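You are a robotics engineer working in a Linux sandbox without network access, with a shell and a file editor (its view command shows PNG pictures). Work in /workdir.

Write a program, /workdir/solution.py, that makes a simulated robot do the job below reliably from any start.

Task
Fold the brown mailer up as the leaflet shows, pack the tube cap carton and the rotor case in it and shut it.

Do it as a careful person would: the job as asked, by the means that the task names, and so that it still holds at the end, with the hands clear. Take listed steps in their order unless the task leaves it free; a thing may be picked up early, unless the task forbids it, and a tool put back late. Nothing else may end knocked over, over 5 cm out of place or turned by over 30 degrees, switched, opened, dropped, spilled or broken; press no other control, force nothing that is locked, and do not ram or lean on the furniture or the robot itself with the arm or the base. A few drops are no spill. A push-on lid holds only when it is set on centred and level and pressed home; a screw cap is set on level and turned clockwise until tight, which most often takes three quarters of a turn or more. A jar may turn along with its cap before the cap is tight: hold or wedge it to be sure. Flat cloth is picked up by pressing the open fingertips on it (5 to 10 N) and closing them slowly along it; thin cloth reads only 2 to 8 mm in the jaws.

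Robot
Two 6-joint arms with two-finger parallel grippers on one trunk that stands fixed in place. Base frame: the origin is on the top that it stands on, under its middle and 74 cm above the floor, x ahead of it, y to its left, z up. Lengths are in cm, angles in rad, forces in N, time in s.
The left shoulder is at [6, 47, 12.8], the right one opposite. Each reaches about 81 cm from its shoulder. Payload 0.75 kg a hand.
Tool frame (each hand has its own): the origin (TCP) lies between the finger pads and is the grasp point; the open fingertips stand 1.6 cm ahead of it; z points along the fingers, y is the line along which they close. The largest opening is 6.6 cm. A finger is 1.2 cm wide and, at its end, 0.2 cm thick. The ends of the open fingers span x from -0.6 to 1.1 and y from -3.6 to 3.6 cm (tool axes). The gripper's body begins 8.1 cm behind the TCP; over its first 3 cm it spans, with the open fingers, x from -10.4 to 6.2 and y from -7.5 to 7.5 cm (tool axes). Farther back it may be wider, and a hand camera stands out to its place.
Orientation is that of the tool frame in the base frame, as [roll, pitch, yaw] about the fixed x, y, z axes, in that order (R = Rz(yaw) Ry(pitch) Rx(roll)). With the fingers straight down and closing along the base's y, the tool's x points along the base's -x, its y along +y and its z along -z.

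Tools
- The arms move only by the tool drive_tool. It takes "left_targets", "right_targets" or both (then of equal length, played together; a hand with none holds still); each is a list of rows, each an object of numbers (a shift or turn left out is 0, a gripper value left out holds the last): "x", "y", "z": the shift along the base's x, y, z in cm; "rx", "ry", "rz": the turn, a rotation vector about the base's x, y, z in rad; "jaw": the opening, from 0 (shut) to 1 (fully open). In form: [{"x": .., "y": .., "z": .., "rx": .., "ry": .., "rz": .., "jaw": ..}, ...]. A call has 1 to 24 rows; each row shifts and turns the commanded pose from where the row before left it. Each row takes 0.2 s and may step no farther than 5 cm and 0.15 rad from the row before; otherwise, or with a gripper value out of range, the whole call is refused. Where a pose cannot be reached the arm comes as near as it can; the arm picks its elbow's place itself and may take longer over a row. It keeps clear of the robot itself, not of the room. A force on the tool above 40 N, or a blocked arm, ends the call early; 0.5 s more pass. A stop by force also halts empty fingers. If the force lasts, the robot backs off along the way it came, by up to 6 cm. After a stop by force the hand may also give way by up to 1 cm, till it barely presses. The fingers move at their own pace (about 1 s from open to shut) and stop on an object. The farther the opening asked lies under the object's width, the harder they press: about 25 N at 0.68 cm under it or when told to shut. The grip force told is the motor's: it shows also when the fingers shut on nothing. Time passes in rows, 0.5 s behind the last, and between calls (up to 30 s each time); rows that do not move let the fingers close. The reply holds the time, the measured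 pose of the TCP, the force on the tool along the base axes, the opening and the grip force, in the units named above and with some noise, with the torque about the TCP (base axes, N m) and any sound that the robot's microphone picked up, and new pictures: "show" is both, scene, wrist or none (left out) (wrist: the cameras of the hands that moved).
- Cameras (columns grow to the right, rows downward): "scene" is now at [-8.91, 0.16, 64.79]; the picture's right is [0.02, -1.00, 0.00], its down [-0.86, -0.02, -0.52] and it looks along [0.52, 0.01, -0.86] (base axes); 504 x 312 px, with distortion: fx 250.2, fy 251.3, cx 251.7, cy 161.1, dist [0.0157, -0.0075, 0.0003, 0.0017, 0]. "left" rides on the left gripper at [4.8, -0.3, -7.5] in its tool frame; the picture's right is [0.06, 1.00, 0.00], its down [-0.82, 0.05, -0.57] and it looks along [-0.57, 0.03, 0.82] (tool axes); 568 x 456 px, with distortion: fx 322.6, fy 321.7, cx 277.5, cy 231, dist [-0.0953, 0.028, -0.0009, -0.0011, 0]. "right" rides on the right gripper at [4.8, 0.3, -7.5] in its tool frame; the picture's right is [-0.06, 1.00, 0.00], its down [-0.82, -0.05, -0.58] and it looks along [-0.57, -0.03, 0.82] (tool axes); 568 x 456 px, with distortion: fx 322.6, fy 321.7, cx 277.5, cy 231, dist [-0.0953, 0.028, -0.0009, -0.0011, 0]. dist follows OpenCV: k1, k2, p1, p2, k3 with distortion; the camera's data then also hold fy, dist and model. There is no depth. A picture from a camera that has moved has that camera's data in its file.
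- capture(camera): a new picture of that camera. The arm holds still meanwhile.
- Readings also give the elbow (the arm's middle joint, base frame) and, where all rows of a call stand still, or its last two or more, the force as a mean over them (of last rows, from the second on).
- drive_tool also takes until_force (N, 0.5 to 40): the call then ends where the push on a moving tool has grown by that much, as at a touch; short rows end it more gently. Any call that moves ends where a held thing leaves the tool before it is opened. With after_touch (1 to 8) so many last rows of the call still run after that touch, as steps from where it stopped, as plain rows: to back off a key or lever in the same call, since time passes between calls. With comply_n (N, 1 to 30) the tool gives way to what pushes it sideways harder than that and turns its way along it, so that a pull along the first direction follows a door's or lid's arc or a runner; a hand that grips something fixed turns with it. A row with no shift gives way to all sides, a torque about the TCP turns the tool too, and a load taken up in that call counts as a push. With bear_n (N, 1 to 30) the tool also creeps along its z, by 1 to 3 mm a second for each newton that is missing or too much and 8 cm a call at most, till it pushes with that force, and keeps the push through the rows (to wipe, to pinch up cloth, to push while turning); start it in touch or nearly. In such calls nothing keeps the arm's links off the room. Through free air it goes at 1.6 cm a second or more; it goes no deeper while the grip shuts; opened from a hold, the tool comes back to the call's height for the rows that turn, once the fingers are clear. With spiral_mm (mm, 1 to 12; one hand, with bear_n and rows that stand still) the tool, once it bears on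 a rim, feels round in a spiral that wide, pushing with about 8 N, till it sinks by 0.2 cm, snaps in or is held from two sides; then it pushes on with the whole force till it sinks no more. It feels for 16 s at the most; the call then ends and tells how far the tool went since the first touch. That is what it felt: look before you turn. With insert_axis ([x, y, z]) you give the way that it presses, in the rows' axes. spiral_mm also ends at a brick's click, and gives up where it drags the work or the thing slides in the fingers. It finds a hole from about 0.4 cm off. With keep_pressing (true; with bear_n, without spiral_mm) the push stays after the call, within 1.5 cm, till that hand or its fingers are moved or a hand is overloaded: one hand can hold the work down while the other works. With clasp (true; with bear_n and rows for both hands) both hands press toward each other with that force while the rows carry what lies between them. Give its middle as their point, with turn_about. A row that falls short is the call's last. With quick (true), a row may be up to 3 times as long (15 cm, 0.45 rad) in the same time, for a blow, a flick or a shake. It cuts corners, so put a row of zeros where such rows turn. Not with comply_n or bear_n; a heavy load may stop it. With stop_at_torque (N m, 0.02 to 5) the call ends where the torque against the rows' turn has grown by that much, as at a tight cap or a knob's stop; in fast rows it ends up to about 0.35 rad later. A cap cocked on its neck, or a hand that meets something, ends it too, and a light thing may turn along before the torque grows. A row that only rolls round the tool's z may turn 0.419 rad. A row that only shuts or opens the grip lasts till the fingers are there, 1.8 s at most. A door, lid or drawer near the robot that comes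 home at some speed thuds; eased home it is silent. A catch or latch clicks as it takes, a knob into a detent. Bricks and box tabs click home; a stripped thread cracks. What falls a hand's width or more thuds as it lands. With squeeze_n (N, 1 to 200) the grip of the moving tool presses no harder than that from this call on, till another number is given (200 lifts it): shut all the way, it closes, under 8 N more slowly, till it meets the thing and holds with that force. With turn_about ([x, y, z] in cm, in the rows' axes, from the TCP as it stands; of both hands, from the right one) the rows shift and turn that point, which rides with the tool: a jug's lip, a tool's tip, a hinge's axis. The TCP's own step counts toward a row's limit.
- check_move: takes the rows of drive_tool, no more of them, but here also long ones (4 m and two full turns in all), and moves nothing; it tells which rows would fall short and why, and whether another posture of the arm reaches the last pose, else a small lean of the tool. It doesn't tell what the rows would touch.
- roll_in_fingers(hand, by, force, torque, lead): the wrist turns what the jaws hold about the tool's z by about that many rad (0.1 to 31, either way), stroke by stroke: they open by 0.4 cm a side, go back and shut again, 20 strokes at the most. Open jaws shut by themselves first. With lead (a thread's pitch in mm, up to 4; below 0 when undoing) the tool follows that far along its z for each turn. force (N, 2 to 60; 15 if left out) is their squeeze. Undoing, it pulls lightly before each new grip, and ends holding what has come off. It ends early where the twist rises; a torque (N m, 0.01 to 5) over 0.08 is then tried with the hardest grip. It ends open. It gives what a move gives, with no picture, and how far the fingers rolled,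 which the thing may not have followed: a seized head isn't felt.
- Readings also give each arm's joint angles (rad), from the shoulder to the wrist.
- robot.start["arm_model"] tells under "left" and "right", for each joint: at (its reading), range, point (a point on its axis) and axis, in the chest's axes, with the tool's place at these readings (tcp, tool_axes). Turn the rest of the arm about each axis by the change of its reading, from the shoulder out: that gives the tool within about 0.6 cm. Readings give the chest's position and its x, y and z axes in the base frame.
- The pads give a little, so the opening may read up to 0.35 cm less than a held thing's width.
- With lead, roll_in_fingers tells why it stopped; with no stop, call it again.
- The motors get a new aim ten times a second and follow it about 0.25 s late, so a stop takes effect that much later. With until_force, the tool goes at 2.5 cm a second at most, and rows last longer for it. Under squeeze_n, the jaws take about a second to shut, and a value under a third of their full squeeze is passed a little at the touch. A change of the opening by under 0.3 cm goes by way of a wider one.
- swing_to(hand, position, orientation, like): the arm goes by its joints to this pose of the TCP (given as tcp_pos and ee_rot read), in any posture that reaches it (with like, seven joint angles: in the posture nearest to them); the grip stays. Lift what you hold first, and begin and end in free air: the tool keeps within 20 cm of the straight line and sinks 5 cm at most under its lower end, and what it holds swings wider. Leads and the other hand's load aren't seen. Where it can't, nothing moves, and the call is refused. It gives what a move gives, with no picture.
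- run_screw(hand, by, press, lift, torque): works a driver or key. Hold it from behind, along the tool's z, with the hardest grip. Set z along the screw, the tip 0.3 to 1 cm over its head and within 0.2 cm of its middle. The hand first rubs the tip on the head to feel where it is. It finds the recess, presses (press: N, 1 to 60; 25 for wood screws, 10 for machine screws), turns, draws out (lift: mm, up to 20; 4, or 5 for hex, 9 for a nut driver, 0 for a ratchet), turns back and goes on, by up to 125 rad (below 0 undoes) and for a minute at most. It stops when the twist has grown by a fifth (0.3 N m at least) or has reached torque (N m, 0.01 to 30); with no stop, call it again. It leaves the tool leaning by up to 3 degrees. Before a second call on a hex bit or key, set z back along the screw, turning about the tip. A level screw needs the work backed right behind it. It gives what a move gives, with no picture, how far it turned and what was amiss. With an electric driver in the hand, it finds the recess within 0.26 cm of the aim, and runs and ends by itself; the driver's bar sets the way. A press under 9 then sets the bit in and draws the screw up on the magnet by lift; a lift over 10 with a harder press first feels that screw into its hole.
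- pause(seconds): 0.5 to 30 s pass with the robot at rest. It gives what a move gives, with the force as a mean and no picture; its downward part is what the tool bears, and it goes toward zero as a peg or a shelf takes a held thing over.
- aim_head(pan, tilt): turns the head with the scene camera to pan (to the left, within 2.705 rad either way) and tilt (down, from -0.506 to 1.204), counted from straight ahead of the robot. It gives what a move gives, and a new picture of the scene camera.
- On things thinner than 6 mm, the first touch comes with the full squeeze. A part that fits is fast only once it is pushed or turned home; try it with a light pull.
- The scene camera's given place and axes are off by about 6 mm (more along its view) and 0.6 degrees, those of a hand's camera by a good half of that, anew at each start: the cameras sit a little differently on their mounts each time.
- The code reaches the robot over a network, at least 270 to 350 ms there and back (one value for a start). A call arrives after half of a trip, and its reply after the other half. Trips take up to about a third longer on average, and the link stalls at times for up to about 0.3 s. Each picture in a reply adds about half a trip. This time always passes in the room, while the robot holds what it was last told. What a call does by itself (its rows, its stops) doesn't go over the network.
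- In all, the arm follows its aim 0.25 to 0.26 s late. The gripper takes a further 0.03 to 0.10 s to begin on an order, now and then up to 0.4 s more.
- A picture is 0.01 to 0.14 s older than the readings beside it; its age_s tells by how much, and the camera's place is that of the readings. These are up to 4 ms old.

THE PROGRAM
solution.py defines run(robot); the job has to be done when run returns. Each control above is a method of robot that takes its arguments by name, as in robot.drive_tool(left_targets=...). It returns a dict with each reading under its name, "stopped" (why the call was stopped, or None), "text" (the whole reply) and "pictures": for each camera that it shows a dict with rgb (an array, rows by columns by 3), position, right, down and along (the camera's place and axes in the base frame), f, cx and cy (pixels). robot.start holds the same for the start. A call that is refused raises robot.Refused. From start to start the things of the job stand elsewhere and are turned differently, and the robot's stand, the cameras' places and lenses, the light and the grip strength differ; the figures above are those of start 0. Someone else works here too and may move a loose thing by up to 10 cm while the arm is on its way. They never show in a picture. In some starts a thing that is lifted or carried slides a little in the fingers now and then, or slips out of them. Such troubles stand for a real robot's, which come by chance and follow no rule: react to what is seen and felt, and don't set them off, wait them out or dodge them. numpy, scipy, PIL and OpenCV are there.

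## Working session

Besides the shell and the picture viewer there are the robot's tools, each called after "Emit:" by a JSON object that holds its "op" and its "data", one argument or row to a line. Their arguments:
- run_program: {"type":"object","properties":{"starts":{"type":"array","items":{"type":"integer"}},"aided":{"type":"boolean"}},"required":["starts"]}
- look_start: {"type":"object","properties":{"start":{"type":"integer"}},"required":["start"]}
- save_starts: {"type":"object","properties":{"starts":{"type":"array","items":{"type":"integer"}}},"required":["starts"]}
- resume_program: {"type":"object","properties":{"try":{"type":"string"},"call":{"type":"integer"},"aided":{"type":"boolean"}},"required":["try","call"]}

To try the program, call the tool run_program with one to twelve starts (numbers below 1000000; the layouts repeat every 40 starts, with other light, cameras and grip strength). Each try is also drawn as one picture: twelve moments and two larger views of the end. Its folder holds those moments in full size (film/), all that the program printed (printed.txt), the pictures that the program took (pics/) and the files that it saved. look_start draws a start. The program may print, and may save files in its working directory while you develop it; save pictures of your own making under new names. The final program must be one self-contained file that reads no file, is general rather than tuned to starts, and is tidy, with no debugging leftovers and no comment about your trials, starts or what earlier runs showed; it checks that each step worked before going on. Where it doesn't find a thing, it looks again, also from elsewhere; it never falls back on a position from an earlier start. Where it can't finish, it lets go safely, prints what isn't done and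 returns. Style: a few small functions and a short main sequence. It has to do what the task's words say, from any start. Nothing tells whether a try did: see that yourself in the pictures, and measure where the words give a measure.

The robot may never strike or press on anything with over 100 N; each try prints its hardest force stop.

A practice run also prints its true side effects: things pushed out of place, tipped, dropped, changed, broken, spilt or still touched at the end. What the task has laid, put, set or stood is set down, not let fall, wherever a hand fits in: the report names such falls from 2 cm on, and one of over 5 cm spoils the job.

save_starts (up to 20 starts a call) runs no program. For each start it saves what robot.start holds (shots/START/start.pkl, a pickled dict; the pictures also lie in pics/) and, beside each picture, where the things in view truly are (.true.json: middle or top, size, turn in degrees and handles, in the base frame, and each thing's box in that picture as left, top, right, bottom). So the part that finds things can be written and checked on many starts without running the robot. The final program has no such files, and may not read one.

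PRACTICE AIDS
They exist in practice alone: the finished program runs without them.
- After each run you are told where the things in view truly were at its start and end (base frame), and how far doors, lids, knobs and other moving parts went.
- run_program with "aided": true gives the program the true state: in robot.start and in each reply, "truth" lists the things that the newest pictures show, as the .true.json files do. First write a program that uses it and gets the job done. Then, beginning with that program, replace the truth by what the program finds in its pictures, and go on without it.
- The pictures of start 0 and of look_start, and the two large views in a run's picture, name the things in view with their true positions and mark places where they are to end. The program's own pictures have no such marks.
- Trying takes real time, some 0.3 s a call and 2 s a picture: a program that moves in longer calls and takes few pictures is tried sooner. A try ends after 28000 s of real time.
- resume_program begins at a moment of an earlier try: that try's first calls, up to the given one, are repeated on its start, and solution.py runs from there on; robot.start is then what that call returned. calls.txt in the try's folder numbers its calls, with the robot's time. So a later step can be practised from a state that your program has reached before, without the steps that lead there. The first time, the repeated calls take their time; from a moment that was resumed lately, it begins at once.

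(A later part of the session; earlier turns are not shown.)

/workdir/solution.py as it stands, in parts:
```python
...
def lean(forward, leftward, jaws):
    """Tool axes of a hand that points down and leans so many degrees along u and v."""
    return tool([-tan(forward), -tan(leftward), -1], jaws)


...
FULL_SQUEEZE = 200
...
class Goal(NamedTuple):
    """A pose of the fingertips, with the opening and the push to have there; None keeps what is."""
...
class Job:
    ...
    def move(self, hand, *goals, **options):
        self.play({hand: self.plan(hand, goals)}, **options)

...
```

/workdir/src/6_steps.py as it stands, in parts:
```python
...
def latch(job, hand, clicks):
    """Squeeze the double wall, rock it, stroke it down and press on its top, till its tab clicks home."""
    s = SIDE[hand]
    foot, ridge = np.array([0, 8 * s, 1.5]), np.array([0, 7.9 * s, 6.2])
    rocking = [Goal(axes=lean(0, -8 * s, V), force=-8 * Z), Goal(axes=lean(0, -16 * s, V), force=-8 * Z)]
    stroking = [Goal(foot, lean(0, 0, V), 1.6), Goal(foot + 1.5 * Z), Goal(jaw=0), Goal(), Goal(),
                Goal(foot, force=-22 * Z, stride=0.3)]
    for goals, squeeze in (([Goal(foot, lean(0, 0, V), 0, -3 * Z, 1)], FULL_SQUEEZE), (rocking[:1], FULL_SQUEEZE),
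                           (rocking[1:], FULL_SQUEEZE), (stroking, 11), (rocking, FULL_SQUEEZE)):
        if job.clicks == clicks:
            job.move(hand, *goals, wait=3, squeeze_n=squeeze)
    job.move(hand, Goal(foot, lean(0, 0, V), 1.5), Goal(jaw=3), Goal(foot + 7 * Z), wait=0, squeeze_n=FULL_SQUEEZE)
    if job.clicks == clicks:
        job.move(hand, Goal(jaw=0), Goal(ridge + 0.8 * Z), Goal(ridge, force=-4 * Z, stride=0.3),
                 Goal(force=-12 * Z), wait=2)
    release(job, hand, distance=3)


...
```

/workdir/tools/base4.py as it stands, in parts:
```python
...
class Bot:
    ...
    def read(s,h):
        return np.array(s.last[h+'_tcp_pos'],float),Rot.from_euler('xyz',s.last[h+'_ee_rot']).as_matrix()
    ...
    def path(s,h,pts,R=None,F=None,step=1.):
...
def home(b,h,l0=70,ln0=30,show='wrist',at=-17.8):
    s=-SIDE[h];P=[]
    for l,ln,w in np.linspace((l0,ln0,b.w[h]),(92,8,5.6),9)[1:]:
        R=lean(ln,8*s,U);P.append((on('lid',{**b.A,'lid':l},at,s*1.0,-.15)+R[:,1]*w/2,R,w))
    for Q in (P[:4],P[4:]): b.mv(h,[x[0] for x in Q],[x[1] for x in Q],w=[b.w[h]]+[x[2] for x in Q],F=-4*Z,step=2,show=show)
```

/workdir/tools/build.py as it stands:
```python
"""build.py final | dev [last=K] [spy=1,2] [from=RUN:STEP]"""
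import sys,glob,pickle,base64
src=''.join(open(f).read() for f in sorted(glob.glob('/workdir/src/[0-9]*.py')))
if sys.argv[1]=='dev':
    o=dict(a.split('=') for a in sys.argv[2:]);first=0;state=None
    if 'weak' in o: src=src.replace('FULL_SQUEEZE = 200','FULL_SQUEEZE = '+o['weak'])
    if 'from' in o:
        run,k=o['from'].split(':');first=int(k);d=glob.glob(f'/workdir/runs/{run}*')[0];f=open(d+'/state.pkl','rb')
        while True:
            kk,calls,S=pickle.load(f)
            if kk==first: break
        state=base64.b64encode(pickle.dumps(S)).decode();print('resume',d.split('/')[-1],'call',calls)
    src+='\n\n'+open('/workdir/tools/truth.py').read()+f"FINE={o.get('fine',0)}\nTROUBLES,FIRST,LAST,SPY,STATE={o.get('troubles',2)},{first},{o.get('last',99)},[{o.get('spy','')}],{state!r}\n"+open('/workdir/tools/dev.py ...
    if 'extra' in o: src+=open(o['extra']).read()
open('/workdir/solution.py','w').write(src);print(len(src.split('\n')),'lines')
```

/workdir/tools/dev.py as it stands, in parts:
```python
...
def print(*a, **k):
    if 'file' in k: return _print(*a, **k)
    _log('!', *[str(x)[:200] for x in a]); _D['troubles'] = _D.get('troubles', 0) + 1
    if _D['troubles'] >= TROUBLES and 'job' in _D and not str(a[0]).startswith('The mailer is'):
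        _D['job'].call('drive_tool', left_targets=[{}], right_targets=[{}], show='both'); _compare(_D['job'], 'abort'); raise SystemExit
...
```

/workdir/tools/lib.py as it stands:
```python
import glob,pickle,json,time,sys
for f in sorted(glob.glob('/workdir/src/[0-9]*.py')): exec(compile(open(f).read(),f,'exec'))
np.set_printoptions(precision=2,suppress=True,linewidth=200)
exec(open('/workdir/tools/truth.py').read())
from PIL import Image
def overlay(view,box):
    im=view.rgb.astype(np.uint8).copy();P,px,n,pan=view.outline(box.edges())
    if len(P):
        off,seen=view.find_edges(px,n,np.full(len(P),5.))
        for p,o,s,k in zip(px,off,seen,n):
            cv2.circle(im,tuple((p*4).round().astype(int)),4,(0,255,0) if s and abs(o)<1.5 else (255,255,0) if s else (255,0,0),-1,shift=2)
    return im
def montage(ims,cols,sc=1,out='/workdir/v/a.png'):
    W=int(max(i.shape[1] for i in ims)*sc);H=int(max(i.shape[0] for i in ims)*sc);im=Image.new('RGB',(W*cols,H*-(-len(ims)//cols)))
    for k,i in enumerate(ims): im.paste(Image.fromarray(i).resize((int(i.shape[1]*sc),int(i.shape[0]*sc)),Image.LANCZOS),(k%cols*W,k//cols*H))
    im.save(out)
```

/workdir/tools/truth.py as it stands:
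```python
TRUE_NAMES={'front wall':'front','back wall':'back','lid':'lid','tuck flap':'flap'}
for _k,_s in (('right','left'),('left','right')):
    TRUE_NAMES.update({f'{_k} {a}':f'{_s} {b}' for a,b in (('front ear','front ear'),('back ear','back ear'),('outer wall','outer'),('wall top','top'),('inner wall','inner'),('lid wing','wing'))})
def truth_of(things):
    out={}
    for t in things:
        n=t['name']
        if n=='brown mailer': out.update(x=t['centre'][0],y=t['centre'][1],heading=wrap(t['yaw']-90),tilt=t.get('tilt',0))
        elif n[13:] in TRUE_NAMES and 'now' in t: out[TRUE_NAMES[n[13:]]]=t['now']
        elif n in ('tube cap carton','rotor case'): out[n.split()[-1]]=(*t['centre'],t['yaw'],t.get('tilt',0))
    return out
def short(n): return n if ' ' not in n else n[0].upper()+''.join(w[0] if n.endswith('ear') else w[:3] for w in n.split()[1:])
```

Emit:
{"op": "resume_program", "data": {
  "try": "084_start98",
  "call": 330,
  "aided": true
}}

```text
start 98: the program ran to its end; ended at 1108 s after 38 calls; force stops 0; side effects: none; picture: runs/087_start98/film.png
truly, at the start (base frame, cm): brown mailer middle [24.1, -10.9, 0.2], turned 91.0 degrees; tube cap carton middle [27.3, 29.0, 0.9], turned 154.0 degrees; brown mailer inside top [23.7, -10.9, 0.3], turned 91.0 degrees; rotor case middle [27.5, -38.4, 0.9], turned -137.0 degrees; brown mailer right front ear middle [31.8, -0.4, 0.2], turned to -0.0 degrees (shut 90.0, open 0.0); brown mailer right wall top middle [23.7, 3.7, 0.2], turned to -0.0 degrees (shut 90.0, open 0.0); brown mailer right outer wall middle [23.8, 0.4, 0.2], turned to -0.0 degrees (shut 90.0, open 0.0); brown mailer right inner wall middle [23.7, 6.9, 0.2], turned to -0.0 degrees (shut 90.0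, open 0.0); brown mailer front wall middle [32.2, -10.6, 0.2], turned to 0.0 degrees (shut 90.0, open 0.0); brown mailer right back ear middle [15.9, -0.8, 0.2], turned to 0.0 degrees (shut 90.0, open 0.0); brown mailer back wall middle [16.0, -11.1, 0.2], turned to -0.0 degrees (shut 90.0, open 0.0); brown mailer left front ear middle [32.3, -20.9, 0.2], turned to -0.0 degrees (shut 90.0, open 0.0); brown mailer left outer wall middle [24.4, -22.1, 0.2], turned to -0.0 degrees (shut 90.0, open 0.0); brown mailer left wall top middle [24.5, -25.4, 0.2], turned to -0.0 degrees (shut 90.0, open 0.0); brown mailer left inner wall middle [24.5, -28.6, 0.2], turned to -0.0 degrees (shut 90.0, open 0.0); brown mailer right lid wing middle [7.8, -1.9, 0.2], turned to 0.0 degrees (shut 90.0, open 0.0)
truly, at the end (base frame, cm): brown mailer left wall top middle [26.6, -8.5, 6.1], turned to 81.1 degrees (shut 90.0, open 0.0); brown mailer right wall top middle [26.2, 7.6, 6.0], turned to 94.4 degrees (shut 90.0, open 0.0); brown mailer left outer wall middle [26.6, -8.8, 3.1], turned to 89.6 degrees (shut 90.0, open 0.0); brown mailer left lid wing middle [26.4, -7.7, 3.7], turned to 89.0 degrees (shut 90.0, open 0.0); brown mailer left inner wall middle [26.6, -8.1, 3.3], turned to 98.1 degrees (shut 90.0, open 0.0); brown mailer right outer wall middle [26.2, 7.9, 3.1], turned to 89.6 degrees (shut 90.0, open 0.0); brown mailer right lid wing middle [26.0, 6.7, 3.7], turned to 90.1 degrees (shut 90.0, open 0.0); brown mailer right inner wall middle [26.2, 7.2, 3.1], turned to 84.8 degrees (shut 90.0, open 0.0); brown mailer lid middle [26.3, -0.5, 5.8], turned to 91.9 degrees (shut 90.0, open 0.0); brown mailer front wall middle [31.6, -0.3, 3.1], turned to 89.7 degrees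 (shut 90.0, open 0.0); brown mailer back wall middle [21.3, -0.6, 3.1], turned to 90.7 degrees (shut 90.0, open 0.0)
truly, parts that move: brown mailer right front ear turns from 90 (shut) to 0 (open) degrees: -0 at the start, -0 to 89.5 on the way, 89.4 at the end; brown mailer right wall top turns from 90 (shut) to 0 (open) degrees: -0 at the start, -0 to 95.1 on the way, 94.4 at the end; brown mailer right outer wall turns from 90 (shut) to 0 (open) degrees: -0 at the start, -0 to 90.3 on the way, 89.6 at the end; brown mailer right inner wall turns from 90 (shut) to 0 (open) degrees: -0 at the start, -0 to 86.7 on the way, 84.8 at the end; brown mailer front wall turns from 90 (shut) to 0 (open) degrees: 0 at the start, 0 to 90.2 on the way, 89.7 at the end; brown mailer right back ear turns from 90 (shut) to 0 (open) degrees: 0 at the start, 0 to 89.4 on the way, 89.4 at the end; brown mailer back wall turns from 90 (shut) to 0 (open) degrees: -0 at the start, -0 to 91.3 on the way, 90.7 at the end; brown mailer left front ear turns from 90 (shut) to 0 (open) degrees: -0 at the start, -0 to 89.5 on the way, 89.4 at the end
```

```bash
cd /workdir && cut -c1-150 $(ls -d runs/0*_start98 | tail -n 1)/log.txt | grep -v look_from | tail -n 28
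```

```text
     spy lid=65 flap=121 err 0.0,-0.0,-2
352 1075s tuck_flap<shut_lid l[0.1 7.8 6.2] lag[-0. -0. 0.] F22 w0.00 r[2.1 -1.6 7.4] lag[0.2 -0.2 -0.5] F6 w4.36 
     spy lid=72 flap=118 err 0.0,-0.0,-2 [90.1 91.3 71.7]
353 1077s shut_lid r[3.9 -0.4 7.9] lag[-0.5 -0.2 -0.3] F9 w5.65 
     spy front=85 flap=100 [85.0 91.3 71.8]
354 1079s shut_lid r[4.2 -0.4 5.7] lag[-0.5 -0.1 -0.2] F9 w5.72 
     spy lid=91 flap=88 [85.0 91.3 91.4]
355 1082s shut_lid r[4. -0.4 5.7] lag[-0.4 -0.1 -0.2] F13 w5.39 
     spy [85.0 91.3 91.4]
356 1084s shut_lid r[3.4 -0.5 5.4] lag[0.2 -0.2 -0.1] F8 w4.05 
     spy front=89 err -0.1,-0.1,-3 [89.1 91.3 91.3]
357 1086s shut_lid r[3.3 -0.5 5.5] lag[-0. -0.6 -0.2] F15 w3.96 
     spy [89.5 91.0 91.7]
358 1088s shut_lid r[3.4 -0.5 5.4] lag[-0.1 -0.4 -0.2] F10 w4.07 
     spy [89.7 90.8 91.9]
359 1090s shut_lid r[4.1 -0.4 5.7] lag[-0.3 -0.2 -0.1] F9 w5.43 
     spy [89.7 90.7 91.9]
360 1092s shut_lid r[4.1 -0.4 5.7] lag[-0.3 -0.2 -0.1] F8 w5.43 
     spy [89.7 90.7 91.9]
361 1094s release<shut_lid r[4.7 -1.3 10.4] lag[-0.3 -0.1 -0. ] F3 w5.41 
362 1095s release<shut_lid r[4.7 -1.3 15.4] lag[-0.3 -0. -0.5] F6 w5.41 
363 1097s release<shut_lid l[0.1 7.7 6.2] lag[0.1 -0.1 0. ] F3 w0.00 
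364 1099s release<shut_lid l[0.1 11.4 14.6] lag[-0.1 0. -0.3] F3 w0.00 
365 1100s swing<route 
366 1104s swing<route 
   #21 follow 0.94 at 26.3,-0.5,1 agree 0.95 clear 36 lid=92(-6) Ltop=94(-4) Linn=85(+5) Rtop=81(+9) Rinn=98(-8)
! The mailer is folded, packed and shut.
== end 11:42:27
```

```bash
cd /workdir && cat > /tmp/leaf.py <<'EOF'
import glob,os,cv2,numpy as np,sys
for st in (95,110,103):
    fs=[f for f in sorted(glob.glob(f'runs/084_start{st}/pics/*_scene.png')) if int(os.path.basename(f)[:3])>=5]
    ref=None;out=[]
    for f in fs:
        im=cv2.imread(f,0).astype(np.float32)[0:60,205:300]
        if ref is None: ref=im
        (dx,dy),r=cv2.phaseCorrelate(ref,im,cv2.createHanningWindow(im.shape[::-1],cv2.CV_32F))
        out.append(f"{os.path.basename(f)[:3]}:{dx:.1f},{dy:.1f}")
    print(st,' '.join(out[6:26]))
EOF
python3 /tmp/leaf.py
```

```text
95 011:0.0,0.0 014:0.0,0.0 015:0.0,0.0 028:0.0,0.0 040:-0.0,0.0 052:-0.0,-0.0 063:-0.0,-0.0 074:0.0,0.0 075:-0.0,-0.0 093:0.0,0.0 094:0.0,0.0 104:0.0,-0.0 105:0.0,0.0 115:0.0,-0.0 116:0.0,0.0 126:-1.0,-2.4 127:-1.0,-2.4 138:-1.0,-2.4 148:-1.0,-2.4 149:-1.0,-2.4
110 011:-0.0,-0.0 014:0.1,0.0 015:0.0,0.0 027:0.0,0.0 041:0.0,-0.0 054:0.0,0.0 067:0.0,0.0 086:0.0,0.0 087:0.0,0.0 097:-0.0,0.0 098:0.0,0.0 099:-0.0,0.0 109:-0.0,0.0 110:0.0,-0.0 120:0.0,-0.0 121:-0.0,0.0 131:-2.6,-3.5 132:-2.5,-3.5 143:-2.6,-3.4 153:-2.6,-3.5
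103 013:-0.0,0.0 014:-0.0,0.1 026:-0.0,0.0 040:0.0,0.0 053:-0.0,0.0 065:-0.0,0.0 084:-0.0,0.1 085:0.0,0.0 086:-0.0,0.0 104:0.0,0.0 105:-0.0,0.0 106:0.0,0.1 120:-0.1,0.1 121:0.0,0.0 122:-0.0,0.0 132:-0.2,-0.8 133:-0.2,-0.8 134:-0.1,-0.9 144:-0.1,-0.9 164:-0.1,-0.9
```

View /workdir/runs/084_start110/film.png

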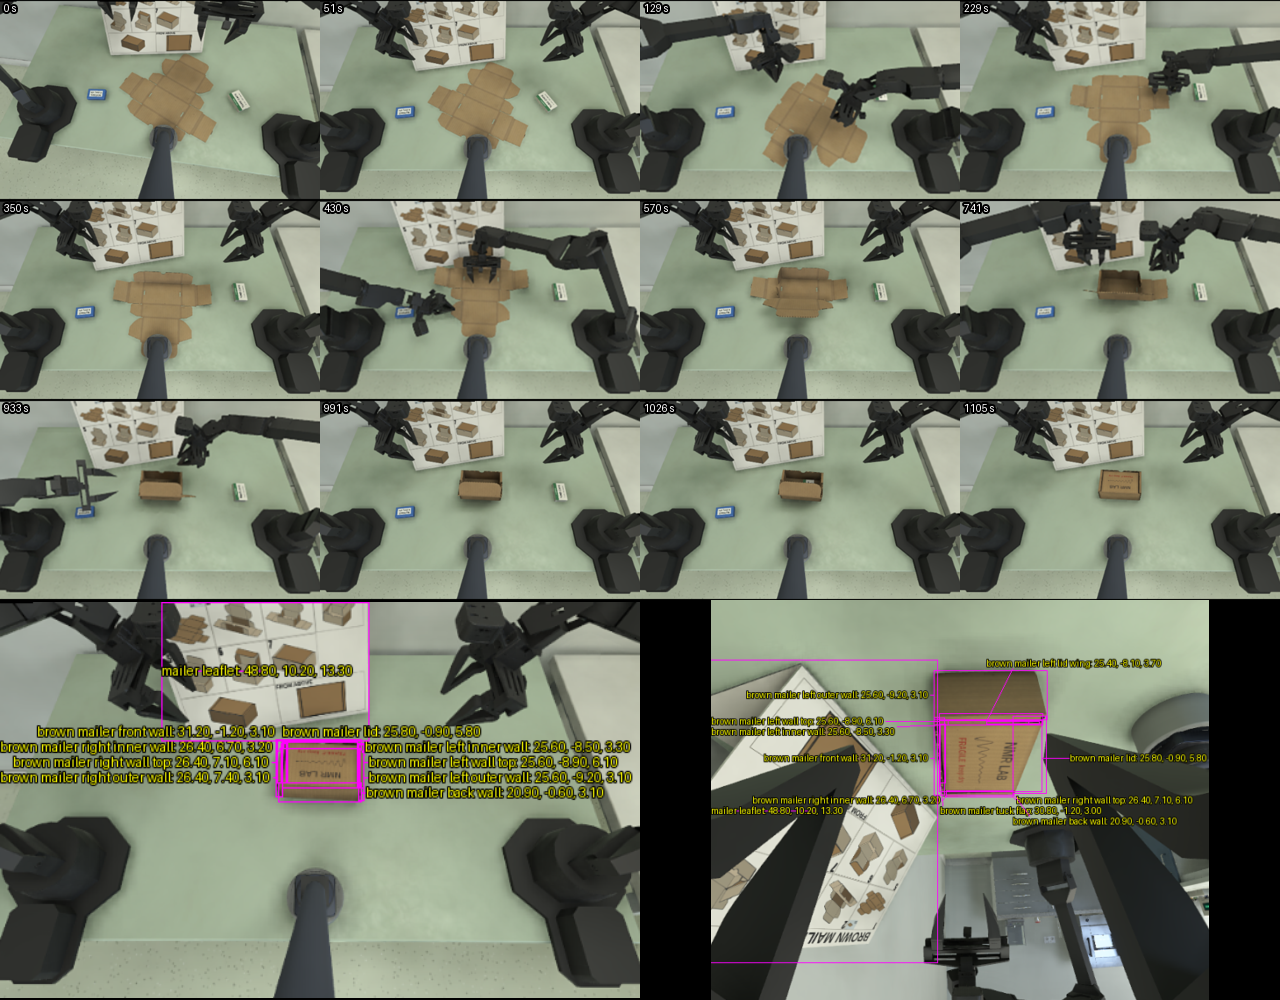

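```bash
cd /workdir && python3 - <<'EOF'
p='src/6_steps.py'; s=open(p).read()
old="""    job.move(hand, Goal(foot, lean(0, 0, V), 1.5), Goal(jaw=3), Goal(foot + 7 * Z), wait=0, squeeze_n=FULL_SQUEEZE)
    if job.clicks == clicks:
        job.move(hand, Goal(jaw=0), Goal(ridge + 0.8 * Z), Goal(ridge, force=-4 * Z, stride=0.3),
                 Goal(force=-12 * Z), wait=2)
"""
new="""    job.move(hand, Goal(foot, lean(0, 0, V), 1.5), Goal(jaw=3), Goal(foot + 7 * Z), wait=0, squeeze_n=FULL_SQUEEZE)
    job.move(hand, Goal(jaw=0), Goal(ridge + 0.8 * Z), Goal(ridge, force=-4 * Z, stride=0.3), Goal(force=-12 * Z),
             wait=2)
"""
assert old in s
s=s.replace(old,new)
old='''"""Squeeze the double wall, rock it, stroke it down and press on its top, till its tab clicks home."""'''
new='''"""Squeeze the double wall, rock it and stroke it down till its tab clicks home, then press its top level."""'''
assert old in s
open(p,'w').write(s.replace(old,new))
EOF
awk 'length>120' src/*.py; timeout 500 python3 tools/dry.py 0,15 -q 2>&1 | grep -v "^[0-9]\|SWING" | tail -4; python3 tools/build.py final; cp solution.py v/final_088.py
```

```text
   pull carton [18.4 31.3]
The mailer is folded, packed and shut.
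layout 15
The mailer is folded, packed and shut.
1496 lines
```

Emit:
{"op": "run_program", "data": {
  "starts": [100,101,102,104,105,106,107,108,109,111,113,138],
  "aided": false
}}

```text
start 100: the program ran to its end; ended at 1050 s after 336 calls; force stops 0; side effects: none; picture: runs/088_start100/film.png
truly, at the start (base frame, cm): brown mailer middle [20.5, 0.0, 0.2], turned 77.0 degrees; tube cap carton middle [22.5, 33.0, 0.9], turned -136.0 degrees; brown mailer inside top [20.1, 0.1, 0.3], turned 77.0 degrees; rotor case middle [13.7, -31.0, 0.9], turned 140.0 degrees; brown mailer left front ear middle [26.0, -11.7, 0.2], turned to -0.0 degrees (shut 90.0, open 0.0); brown mailer front wall middle [28.4, -1.7, 0.2], turned to 0.0 degrees (shut 90.0, open 0.0); brown mailer right front ear middle [30.5, 8.3, 0.2], turned to -0.0 degrees (shut 90.0, open 0.0); brown mailer left outer wall middle [18.0, -11.0, 0.2], turned to -0.0 degrees (shut 90.0, open 0.0); brown mailer left wall top middle [17.3, -14.2, 0.2], turned to -0.0 degrees (shut 90.0, open 0.0); brown mailer right wall top middle [23.7, 14.3, 0.2], turned to -0.0 degrees (shut 90.0, open 0.0); brown mailer right inner wall middle [24.4, 17.4, 0.2], turned to -0.0 degrees (shut 90.0, open 0.0); brown mailer right outer wall middle [23.0, 11.1, 0.2], turned to -0.0 degrees (shut 90.0, open 0.0); brown mailer left inner wall middle [16.6, -17.3, 0.2], turned to -0.0 degrees (shut 90.0, open 0.0); brown mailer right back ear middle [15.0, 11.8, 0.2], turned to 0.0 degrees (shut 90.0, open 0.0); brown mailer left back ear middle [10.5, -8.2, 0.2], turned to 0.0 degrees (shut 90.0, open 0.0); brown mailer back wall middle [12.6, 1.8, 0.2], turned to -0.0 degrees (shut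 90.0, open 0.0)
truly, at the end (base frame, cm): brown mailer left wall top middle [25.1, -8.9, 6.1], turned to 83.4 degrees (shut 90.0, open 0.0); brown mailer right wall top middle [26.3, 7.1, 6.0], turned to 94.9 degrees (shut 90.0, open 0.0); brown mailer left outer wall middle [25.1, -9.3, 3.1], turned to 89.6 degrees (shut 90.0, open 0.0); brown mailer left inner wall middle [25.2, -8.6, 3.3], turned to 95.9 degrees (shut 90.0, open 0.0); brown mailer left lid wing middle [25.1, -8.0, 3.7], turned to 92.4 degrees (shut 90.0, open 0.0); brown mailer right outer wall middle [26.3, 7.4, 3.1], turned to 89.6 degrees (shut 90.0, open 0.0); brown mailer right lid wing middle [26.1, 6.3, 3.7], turned to 89.0 degrees (shut 90.0, open 0.0); brown mailer right inner wall middle [26.3, 6.7, 3.1], turned to 84.4 degrees (shut 90.0, open 0.0); brown mailer lid middle [25.7, -0.9, 5.8], turned to 91.6 degrees (shut 90.0, open 0.0); brown mailer front wall middle [30.9, -1.3, 3.1], turned to 89.3 degrees (shut 90.0, open 0.0); brown mailer tuck flap middle [30.6, -1.3, 3.0], turned to 87.9 degrees (shut 90.0, open 0.0); brown mailer back wall middle [20.6, -0.6, 3.1], turned to 91.0 degrees (shut 90.0, open 0.0)
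truly, parts that move: brown mailer left front ear turns from 90 (shut) to 0 (open) degrees: -0 at the start, -1 to 145.1 on the way, 89.4 at the end; brown mailer front wall turns from 90 (shut) to 0 (open) degrees: 0 at the start, 0 to 120.3 on the way, 89.3 at the end; brown mailer right front ear turns from 90 (shut) to 0 (open) degrees: -0 at the start, -0.6 to 144.7 on the way, 89.4 at the end; brown mailer left outer wall turns from 90 (shut) to 0 (open) degrees: -0 at the start, -1.1 to 90.4 on the way, 89.6 at the end; brown mailer left wall top turns from 90 (shut) to 0 (open) degrees: -0 at the start, -0.7 to 101.6 on the way, 83.4 at the end; brown mailer right wall top turns from 90 (shut) to 0 (open) degrees: -0 at the start, -1.8 to 98.7 on the way, 94.9 at the end; brown mailer right inner wall turns from 90 (shut) to 0 (open) degrees: -0 at the start, -0 to 99 on the way, 84.4 at the end; brown mailer right outer wall turns from 90 (shut) to 0 (open) degrees: -0 at the start, -0.2 to 90.4 on the way, 89.6 at the end
crease_front_wall (right): it did not take.
The mailer is folded, packed and shut.

start 101: the program ran to its end; ended at 1033 s after 327 calls; force stops 0; side effects: none; picture: runs/088_start101/film.png
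truly, at the start (base frame, cm): brown mailer middle [17.6, 3.6, 0.2], turned 70.0 degrees; tube cap carton middle [19.6, 35.2, 0.9], turned 5.0 degrees; brown mailer inside top [17.2, 3.8, 0.3], turned 70.0 degrees; rotor case middle [22.0, -31.9, 0.9], turned -96.0 degrees; brown mailer front wall middle [25.2, 0.9, 0.2], turned to 0.0 degrees (shut 90.0, open 0.0); brown mailer left front ear middle [21.6, -8.7, 0.2], turned to -0.0 degrees (shut 90.0, open 0.0); brown mailer left outer wall middle [13.8, -7.0, 0.2], turned to -0.0 degrees (shut 90.0, open 0.0); brown mailer right front ear middle [28.6, 10.6, 0.2], turned to -0.0 degrees (shut 90.0, open 0.0); brown mailer left wall top middle [12.7, -10.1, 0.2], turned to -0.0 degrees (shut 90.0, open 0.0); brown mailer left inner wall middle [11.6, -13.1, 0.2], turned to -0.0 degrees (shut 90.0, open 0.0); brown mailer right outer wall middle [21.4, 14.3, 0.2], turned to -0.0 degrees (shut 90.0, open 0.0); brown mailer back wall middle [10.0, 6.4, 0.2], turned to -0.0 degrees (shut 90.0, open 0.0); brown mailer left back ear middle [6.7, -3.3, 0.2], turned to 0.0 degrees (shut 90.0, open 0.0); brown mailer right inner wall middle [23.6, 20.4, 0.2], turned to -0.0 degrees (shut 90.0, open 0.0); brown mailer right wall top middle [22.5, 17.4, 0.2], turned to -0.0 degrees (shut 90.0, open 0.0); brown mailer right back ear middle [13.6, 16.0, 0.2], turned to 0.0 degrees (shut 90.0, open 0.0)
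truly, at the end (base frame, cm): brown mailer left wall top middle [24.9, -8.4, 6.1], turned to 89.7 degrees (shut 90.0, open 0.0); brown mailer right wall top middle [26.7, 7.6, 6.0], turned to 95.0 degrees (shut 90.0, open 0.0); brown mailer left outer wall middle [24.9, -8.7, 3.1], turned to 89.5 degrees (shut 90.0, open 0.0); brown mailer right outer wall middle [26.8, 7.9, 3.1], turned to 89.5 degrees (shut 90.0, open 0.0); brown mailer left lid wing middle [24.9, -7.5, 3.7], turned to 91.3 degrees (shut 90.0, open 0.0); brown mailer left inner wall middle [25.0, -8.0, 3.2], turned to 89.6 degrees (shut 90.0, open 0.0); brown mailer right lid wing middle [26.5, 6.7, 3.7], turned to 91.4 degrees (shut 90.0, open 0.0); brown mailer right inner wall middle [26.7, 7.2, 3.1], turned to 84.3 degrees (shut 90.0, open 0.0); brown mailer lid middle [25.8, -0.4, 5.8], turned to 91.4 degrees (shut 90.0, open 0.0); brown mailer front wall middle [31.0, -1.0, 3.1], turned to 89.2 degrees (shut 90.0, open 0.0); brown mailer tuck flap middle [30.7, -0.9, 3.0], turned to 88.2 degrees (shut 90.0, open 0.0); brown mailer back wall middle [20.8, 0.2, 3.1], turned to 91.2 degrees (shut 90.0, open 0.0)
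truly, parts that move: brown mailer front wall turns from 90 (shut) to 0 (open) degrees: 0 at the start, 0 to 126.5 on the way, 89.2 at the end; brown mailer left front ear turns from 90 (shut) to 0 (open) degrees: -0 at the start, -2.8 to 144.9 on the way, 89.4 at the end; brown mailer left outer wall turns from 90 (shut) to 0 (open) degrees: -0 at the start, -0.2 to 90.4 on the way, 89.5 at the end; brown mailer right front ear turns from 90 (shut) to 0 (open) degrees: -0 at the start, -1.6 to 145.2 on the way, 89.5 at the end; brown mailer left wall top turns from 90 (shut) to 0 (open) degrees: -0 at the start, -0.6 to 95.5 on the way, 89.7 at the end; brown mailer left inner wall turns from 90 (shut) to 0 (open) degrees: -0 at the start, -0 to 106.3 on the way, 89.6 at the end; brown mailer right outer wall turns from 90 (shut) to 0 (open) degrees: -0 at the start, -0.2 to 90.4 on the way, 89.5 at the end; brown mailer back wall turns from 90 (shut) to 0 (open) degrees: -0 at the start, -0.1 to 91.3 on the way, 91.2 at the end
The mailer is folded, packed and shut.

start 102: the program ran to its end; ended at 1055 s after 342 calls; force stops 1, the hardest at 40 N; side effects: none; picture: runs/088_start102/film.png
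truly, at the start (base frame, cm): brown mailer middle [18.0, 8.4, 0.2], turned 81.0 degrees; tube cap carton middle [23.3, 39.1, 0.9], turned -87.0 degrees; brown mailer inside top [17.6, 8.5, 0.3], turned 81.0 degrees; rotor case middle [16.6, -29.6, 0.9], turned -93.0 degrees; brown mailer front wall middle [26.0, 7.2, 0.2], turned to 0.0 degrees (shut 90.0, open 0.0); brown mailer left front ear middle [24.3, -2.9, 0.2], turned to -0.0 degrees (shut 90.0, open 0.0); brown mailer left outer wall middle [16.3, -2.8, 0.2], turned to -0.0 degrees (shut 90.0, open 0.0); brown mailer left wall top middle [15.8, -6.0, 0.2], turned to -0.0 degrees (shut 90.0, open 0.0); brown mailer right front ear middle [27.4, 17.4, 0.2], turned to -0.0 degrees (shut 90.0, open 0.0); brown mailer left inner wall middle [15.3, -9.2, 0.2], turned to -0.0 degrees (shut 90.0, open 0.0); brown mailer right outer wall middle [19.7, 19.6, 0.2], turned to -0.0 degrees (shut 90.0, open 0.0); brown mailer left back ear middle [8.6, -0.5, 0.2], turned to 0.0 degrees (shut 90.0, open 0.0); brown mailer back wall middle [10.0, 9.6, 0.2], turned to -0.0 degrees (shut 90.0, open 0.0); brown mailer right wall top middle [20.2, 22.8, 0.2], turned to -0.0 degrees (shut 90.0, open 0.0); brown mailer right back ear middle [11.6, 19.7, 0.2], turned to 0.0 degrees (shut 90.0, open 0.0); brown mailer right inner wall middle [20.6, 26.0, 0.2], turned to -0.0 degrees (shut 90.0, open 0.0)
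truly, at the end (base frame, cm): brown mailer left wall top middle [25.2, -9.1, 6.1], turned to 88.2 degrees (shut 90.0, open 0.0); brown mailer right wall top middle [26.0, 7.0, 6.0], turned to 94.8 degrees (shut 90.0, open 0.0); brown mailer left outer wall middle [25.2, -9.4, 3.1], turned to 89.5 degrees (shut 90.0, open 0.0); brown mailer left lid wing middle [25.1, -8.3, 3.7], turned to 89.1 degrees (shut 90.0, open 0.0); brown mailer left inner wall middle [25.2, -8.7, 3.2], turned to 91.1 degrees (shut 90.0, open 0.0); brown mailer right outer wall middle [26.1, 7.3, 3.1], turned to 89.6 degrees (shut 90.0, open 0.0); brown mailer right lid wing middle [25.9, 6.2, 3.7], turned to 89.1 degrees (shut 90.0, open 0.0); brown mailer right inner wall middle [26.0, 6.6, 3.1], turned to 84.5 degrees (shut 90.0, open 0.0); brown mailer lid middle [25.6, -1.1, 5.8], turned to 91.5 degrees (shut 90.0, open 0.0); brown mailer front wall middle [30.8, -1.3, 3.1], turned to 89.2 degrees (shut 90.0, open 0.0); brown mailer tuck flap middle [30.5, -1.3, 3.0], turned to 88.1 degrees (shut 90.0, open 0.0); brown mailer back wall middle [20.5, -0.8, 3.1], turned to 91.1 degrees (shut 90.0, open 0.0)
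truly, parts that move: brown mailer front wall turns from 90 (shut) to 0 (open) degrees: 0 at the start, 0 to 124.1 on the way, 89.2 at the end; brown mailer left front ear turns from 90 (shut) to 0 (open) degrees: -0 at the start, -0.3 to 145.2 on the way, 89.4 at the end; brown mailer left outer wall turns from 90 (shut) to 0 (open) degrees: -0 at the start, -0.9 to 90.5 on the way, 89.5 at the end; brown mailer left wall top turns from 90 (shut) to 0 (open) degrees: -0 at the start, -1 to 98.7 on the way, 88.2 at the end; brown mailer right front ear turns from 90 (shut) to 0 (open) degrees: -0 at the start, -0.3 to 143.3 on the way, 89.6 at the end; brown mailer left inner wall turns from 90 (shut) to 0 (open) degrees: -0 at the start, -0 to 103.1 on the way, 91.1 at the end; brown mailer right outer wall turns from 90 (shut) to 0 (open) degrees: -0 at the start, -0.2 to 90.5 on the way, 89.6 at the end; brown mailer left back ear turns from 90 (shut) to 0 (open) degrees: 0 at the start, -5.6 to 139.4 on the way, 89.4 at the end
crease_inner_wall (left): stopped in row 3 (left hand): the force on the tool passed its limit at 40 N (the readings are from after the stop); the commanded pose is now the measured one.
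pack (case): the right hand missed its grip.
The mailer is folded, packed and shut.

start 104: the program ran to its end; ended at 1080 s after 349 calls; force stops 0; side effects: none; picture: runs/088_start104/film.png
truly, at the start (base frame, cm): brown mailer middle [22.4, -0.6, 0.2], turned 121.0 degrees; tube cap carton middle [7.6, 24.7, 0.9], turned 126.0 degrees; brown mailer inside top [22.0, -0.8, 0.3], turned 121.0 degrees; rotor case middle [24.4, -24.4, 0.9], turned 85.0 degrees; brown mailer left inner wall middle [31.7, -15.7, 0.2], turned to -0.0 degrees (shut 90.0, open 0.0); brown mailer right front ear middle [23.8, 12.3, 0.2], turned to -0.0 degrees (shut 90.0, open 0.0); brown mailer front wall middle [29.3, 3.7, 0.2], turned to 0.0 degrees (shut 90.0, open 0.0); brown mailer left wall top middle [30.0, -13.0, 0.2], turned to -0.0 degrees (shut 90.0, open 0.0); brown mailer left outer wall middle [28.3, -10.2, 0.2], turned to -0.0 degrees (shut 90.0, open 0.0); brown mailer left front ear middle [34.5, -5.1, 0.2], turned to -0.0 degrees (shut 90.0, open 0.0); brown mailer right outer wall middle [16.5, 9.1, 0.2], turned to -0.0 degrees (shut 90.0, open 0.0); brown mailer left back ear middle [20.9, -13.4, 0.2], turned to 0.0 degrees (shut 90.0, open 0.0); brown mailer right wall top middle [14.8, 11.9, 0.2], turned to -0.0 degrees (shut 90.0, open 0.0); brown mailer right inner wall middle [13.1, 14.6, 0.2], turned to -0.0 degrees (shut 90.0, open 0.0); brown mailer left lid wing middle [13.6, -16.9, 0.2], turned to 0.0 degrees (shut 90.0, open 0.0); brown mailer right back ear middle [10.2, 4.0, 0.2], turned to 0.0 degrees (shut 90.0, open 0.0)
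truly, at the end (base frame, cm): brown mailer left wall top middle [25.2, -8.7, 6.1], turned to 83.9 degrees (shut 90.0, open 0.0); brown mailer right wall top middle [26.8, 7.2, 6.0], turned to 94.8 degrees (shut 90.0, open 0.0); brown mailer left outer wall middle [25.1, -9.0, 3.1], turned to 89.6 degrees (shut 90.0, open 0.0); brown mailer left inner wall middle [25.2, -8.3, 3.3], turned to 95.3 degrees (shut 90.0, open 0.0); brown mailer left lid wing middle [25.2, -7.8, 3.7], turned to 92.5 degrees (shut 90.0, open 0.0); brown mailer right outer wall middle [26.8, 7.6, 3.1], turned to 89.6 degrees (shut 90.0, open 0.0); brown mailer right lid wing middle [26.6, 6.5, 3.7], turned to 89.5 degrees (shut 90.0, open 0.0); brown mailer right inner wall middle [26.8, 6.9, 3.1], turned to 84.5 degrees (shut 90.0, open 0.0); brown mailer lid middle [26.0, -0.7, 5.8], turned to 91.3 degrees (shut 90.0, open 0.0); brown mailer front wall middle [31.2, -1.3, 3.1], turned to 89.1 degrees (shut 90.0, open 0.0); brown mailer tuck flap middle [30.9, -1.2, 3.0], turned to 88.2 degrees (shut 90.0, open 0.0); brown mailer back wall middle [20.9, -0.2, 3.1], turned to 91.3 degrees (shut 90.0, open 0.0)
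truly, parts that move: brown mailer left inner wall turns from 90 (shut) to 0 (open) degrees: -0 at the start, -0 to 108.7 on the way, 95.3 at the end; brown mailer right front ear turns from 90 (shut) to 0 (open) degrees: -0 at the start, -0.4 to 145.5 on the way, 89.4 at the end; brown mailer front wall turns from 90 (shut) to 0 (open) degrees: 0 at the start, 0 to 124.7 on the way, 89.1 at the end; brown mailer left wall top turns from 90 (shut) to 0 (open) degrees: -0 at the start, -1.1 to 103.4 on the way, 83.9 at the end; brown mailer left outer wall turns from 90 (shut) to 0 (open) degrees: -0 at the start, -1.2 to 90.4 on the way, 89.6 at the end; brown mailer left front ear turns from 90 (shut) to 0 (open) degrees: -0 at the start, -0.4 to 144 on the way, 89.4 at the end; brown mailer right outer wall turns from 90 (shut) to 0 (open) degrees: -0 at the start, -0.2 to 90.4 on the way, 89.6 at the end; brown mailer left back ear turns from 90 (shut) to 0 (open) degrees: 0 at the start, -4.9 to 143.7 on the way, 89.5 at the end
crease_front_wall (right): it did not take.
The mailer is folded, packed and shut.

start 105: the program ran to its end; ended at 1194 s after 410 calls; force stops 0; side effects: none; picture: runs/088_start105/film.png
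truly, at the start (base frame, cm): brown mailer middle [23.4, 3.7, 0.2], turned 76.0 degrees; tube cap carton middle [1.4, 23.2, 0.9], turned -107.0 degrees; brown mailer inside top [23.0, 3.8, 0.3], turned 76.0 degrees; rotor case middle [4.2, -16.1, 0.9], turned -4.0 degrees; brown mailer left front ear middle [28.7, -8.1, 0.2], turned to -0.0 degrees (shut 90.0, open 0.0); brown mailer front wall middle [31.2, 1.8, 0.2], turned to 0.0 degrees (shut 90.0, open 0.0); brown mailer left outer wall middle [20.7, -7.3, 0.2], turned to -0.0 degrees (shut 90.0, open 0.0); brown mailer left wall top middle [20.0, -10.5, 0.2], turned to -0.0 degrees (shut 90.0, open 0.0); brown mailer left inner wall middle [19.2, -13.6, 0.2], turned to -0.0 degrees (shut 90.0, open 0.0); brown mailer right inner wall middle [27.6, 21.0, 0.2], turned to -0.0 degrees (shut 90.0, open 0.0); brown mailer right wall top middle [26.8, 17.9, 0.2], turned to -0.0 degrees (shut 90.0, open 0.0); brown mailer right front ear middle [33.5, 11.8, 0.2], turned to -0.0 degrees (shut 90.0, open 0.0); brown mailer left back ear middle [13.3, -4.4, 0.2], turned to 0.0 degrees (shut 90.0, open 0.0); brown mailer right outer wall middle [26.0, 14.7, 0.2], turned to -0.0 degrees (shut 90.0, open 0.0); brown mailer back wall middle [15.5, 5.6, 0.2], turned to -0.0 degrees (shut 90.0, open 0.0); brown mailer right back ear middle [18.1, 15.5, 0.2], turned to 0.0 degrees (shut 90.0, open 0.0)
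truly, at the end (base frame, cm): tube cap carton middle [16.2, 6.8, 0.9], turned -1.0 degrees; brown mailer left wall top middle [24.9, -8.7, 6.1], turned to 85.0 degrees (shut 90.0, open 0.0); brown mailer right wall top middle [26.0, 7.3, 6.0], turned to 95.0 degrees (shut 90.0, open 0.0); brown mailer left outer wall middle [24.9, -9.0, 3.1], turned to 89.5 degrees (shut 90.0, open 0.0); brown mailer left lid wing middle [24.8, -7.8, 3.7], turned to 91.2 degrees (shut 90.0, open 0.0); brown mailer left inner wall middle [24.9, -8.3, 3.2], turned to 94.2 degrees (shut 90.0, open 0.0); brown mailer right outer wall middle [26.1, 7.7, 3.1], turned to 89.5 degrees (shut 90.0, open 0.0); brown mailer right front ear middle [29.0, 7.1, 3.1], turned to 89.4 degrees (shut 90.0, open 0.0); brown mailer right lid wing middle [25.8, 6.6, 3.7], turned to 89.0 degrees (shut 90.0, open 0.0); brown mailer right inner wall middle [26.0, 7.0, 3.1], turned to 84.2 degrees (shut 90.0, open 0.0); brown mailer lid middle [25.4, -0.7, 5.8], turned to 91.7 degrees (shut 90.0, open 0.0); brown mailer front wall middle [30.7, -1.0, 3.1], turned to 87.6 degrees (shut 90.0, open 0.0); brown mailer tuck flap middle [30.3, -1.0, 3.0], turned to 87.8 degrees (shut 90.0, open 0.0); brown mailer back wall middle [20.4, -0.3, 3.1], turned to 90.9 degrees (shut 90.0, open 0.0)
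truly, parts that move: brown mailer left front ear turns from 90 (shut) to 0 (open) degrees: -0 at the start, -1.2 to 143.9 on the way, 89.4 at the end; brown mailer front wall turns from 90 (shut) to 0 (open) degrees: 0 at the start, 0 to 124.1 on the way, 87.6 at the end; brown mailer left outer wall turns from 90 (shut) to 0 (open) degrees: -0 at the start, -4.9 to 90.5 on the way, 89.5 at the end; brown mailer left wall top turns from 90 (shut) to 0 (open) degrees: -0 at the start, -1.3 to 89.5 on the way, 85 at the end; brown mailer left inner wall turns from 90 (shut) to 0 (open) degrees: -0 at the start, -0 to 108.1 on the way, 94.2 at the end; brown mailer right inner wall turns from 90 (shut) to 0 (open) degrees: -0 at the start, -0 to 100.9 on the way, 84.2 at the end; brown mailer right wall top turns from 90 (shut) to 0 (open) degrees: -0 at the start, -1.2 to 100.4 on the way, 95 at the end; brown mailer right front ear turns from 90 (shut) to 0 (open) degrees: -0 at the start, -0.3 to 145 on the way, 89.4 at the end
pack (carton): row 1 (row 1: the arm would meet the robot's body; short by 0.8 cm and 0.0 rad).
pack (carton): row 1 (row 1: the arm would meet the robot's body; short by 0.7 cm and 0.017 rad).
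pack (carton): row 1 (row 1: the arm would meet the robot's body; short by 0.8 cm and 0.017 rad).
pack (carton): row 1 (row 1: the arm would meet the robot's body; short by 0.6 cm and 0.017 rad).
pack (carton): row 1 (row 1: the arm would meet the robot's body; short by 0.7 cm and 0.0 rad).
pack (carton): row 1 (row 1: the arm would meet the robot's body; short by 0.7 cm and 0.017 rad).
pack (carton): row 1 (row 1: the arm would meet the robot's body; short by 0.8 cm and 0.017 rad).
The mailer is folded, packed and shut.

start 106: the program ran to its end; ended at 1047 s after 333 calls; force stops 0; side effects: none; picture: runs/088_start106/film.png
truly, at the start (base frame, cm): brown mailer middle [17.0, -3.3, 0.2], turned 85.0 degrees; tube cap carton middle [4.2, 29.7, 0.9], turned -124.0 degrees; brown mailer inside top [16.6, -3.3, 0.3], turned 85.0 degrees; rotor case middle [19.9, -29.7, 0.9], turned -41.0 degrees; brown mailer right front ear middle [25.8, 6.2, 0.2], turned to -0.0 degrees (shut 90.0, open 0.0); brown mailer front wall middle [25.0, -4.0, 0.2], turned to 0.0 degrees (shut 90.0, open 0.0); brown mailer right wall top middle [18.3, 11.2, 0.2], turned to -0.0 degrees (shut 90.0, open 0.0); brown mailer right outer wall middle [18.0, 8.0, 0.2], turned to -0.0 degrees (shut 90.0, open 0.0); brown mailer right inner wall middle [18.6, 14.4, 0.2], turned to -0.0 degrees (shut 90.0, open 0.0); brown mailer left front ear middle [24.0, -14.2, 0.2], turned to -0.0 degrees (shut 90.0, open 0.0); brown mailer left outer wall middle [16.0, -14.5, 0.2], turned to -0.0 degrees (shut 90.0, open 0.0); brown mailer left wall top middle [15.7, -17.8, 0.2], turned to -0.0 degrees (shut 90.0, open 0.0); brown mailer left inner wall middle [15.4,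 -21.0, 0.2], turned to -0.0 degrees (shut 90.0, open 0.0); brown mailer right back ear middle [10.0, 7.6, 0.2], turned to 0.0 degrees (shut 90.0, open 0.0); brown mailer back wall middle [8.9, -2.6, 0.2], turned to -0.0 degrees (shut 90.0, open 0.0); brown mailer left back ear middle [8.1, -12.8, 0.2], turned to 0.0 degrees (shut 90.0, open 0.0)
truly, at the end (base frame, cm): brown mailer left wall top middle [25.2, -8.6, 6.1], turned to 86.7 degrees (shut 90.0, open 0.0); brown mailer right wall top middle [26.1, 7.4, 6.0], turned to 95.0 degrees (shut 90.0, open 0.0); brown mailer left outer wall middle [25.2, -8.9, 3.1], turned to 89.5 degrees (shut 90.0, open 0.0); brown mailer left lid wing middle [25.1, -7.8, 3.7], turned to 90.1 degrees (shut 90.0, open 0.0); brown mailer left inner wall middle [25.2, -8.2, 3.2], turned to 92.6 degrees (shut 90.0, open 0.0); brown mailer right outer wall middle [26.2, 7.8, 3.1], turned to 89.6 degrees (shut 90.0, open 0.0); brown mailer right lid wing middle [26.0, 6.6, 3.7], turned to 90.9 degrees (shut 90.0, open 0.0); brown mailer right inner wall middle [26.1, 7.0, 3.1], turned to 84.3 degrees (shut 90.0, open 0.0); brown mailer lid middle [25.6, -0.6, 5.8], turned to 91.5 degrees (shut 90.0, open 0.0); brown mailer front wall middle [30.8, -0.9, 3.1], turned to 89.3 degrees (shut 90.0, open 0.0); brown mailer tuck flap middle [30.5, -0.9, 3.0], turned to 88.0 degrees (shut 90.0, open 0.0); brown mailer back wall middle [20.6, -0.3, 3.1], turned to 91.1 degrees (shut 90.0, open 0.0)
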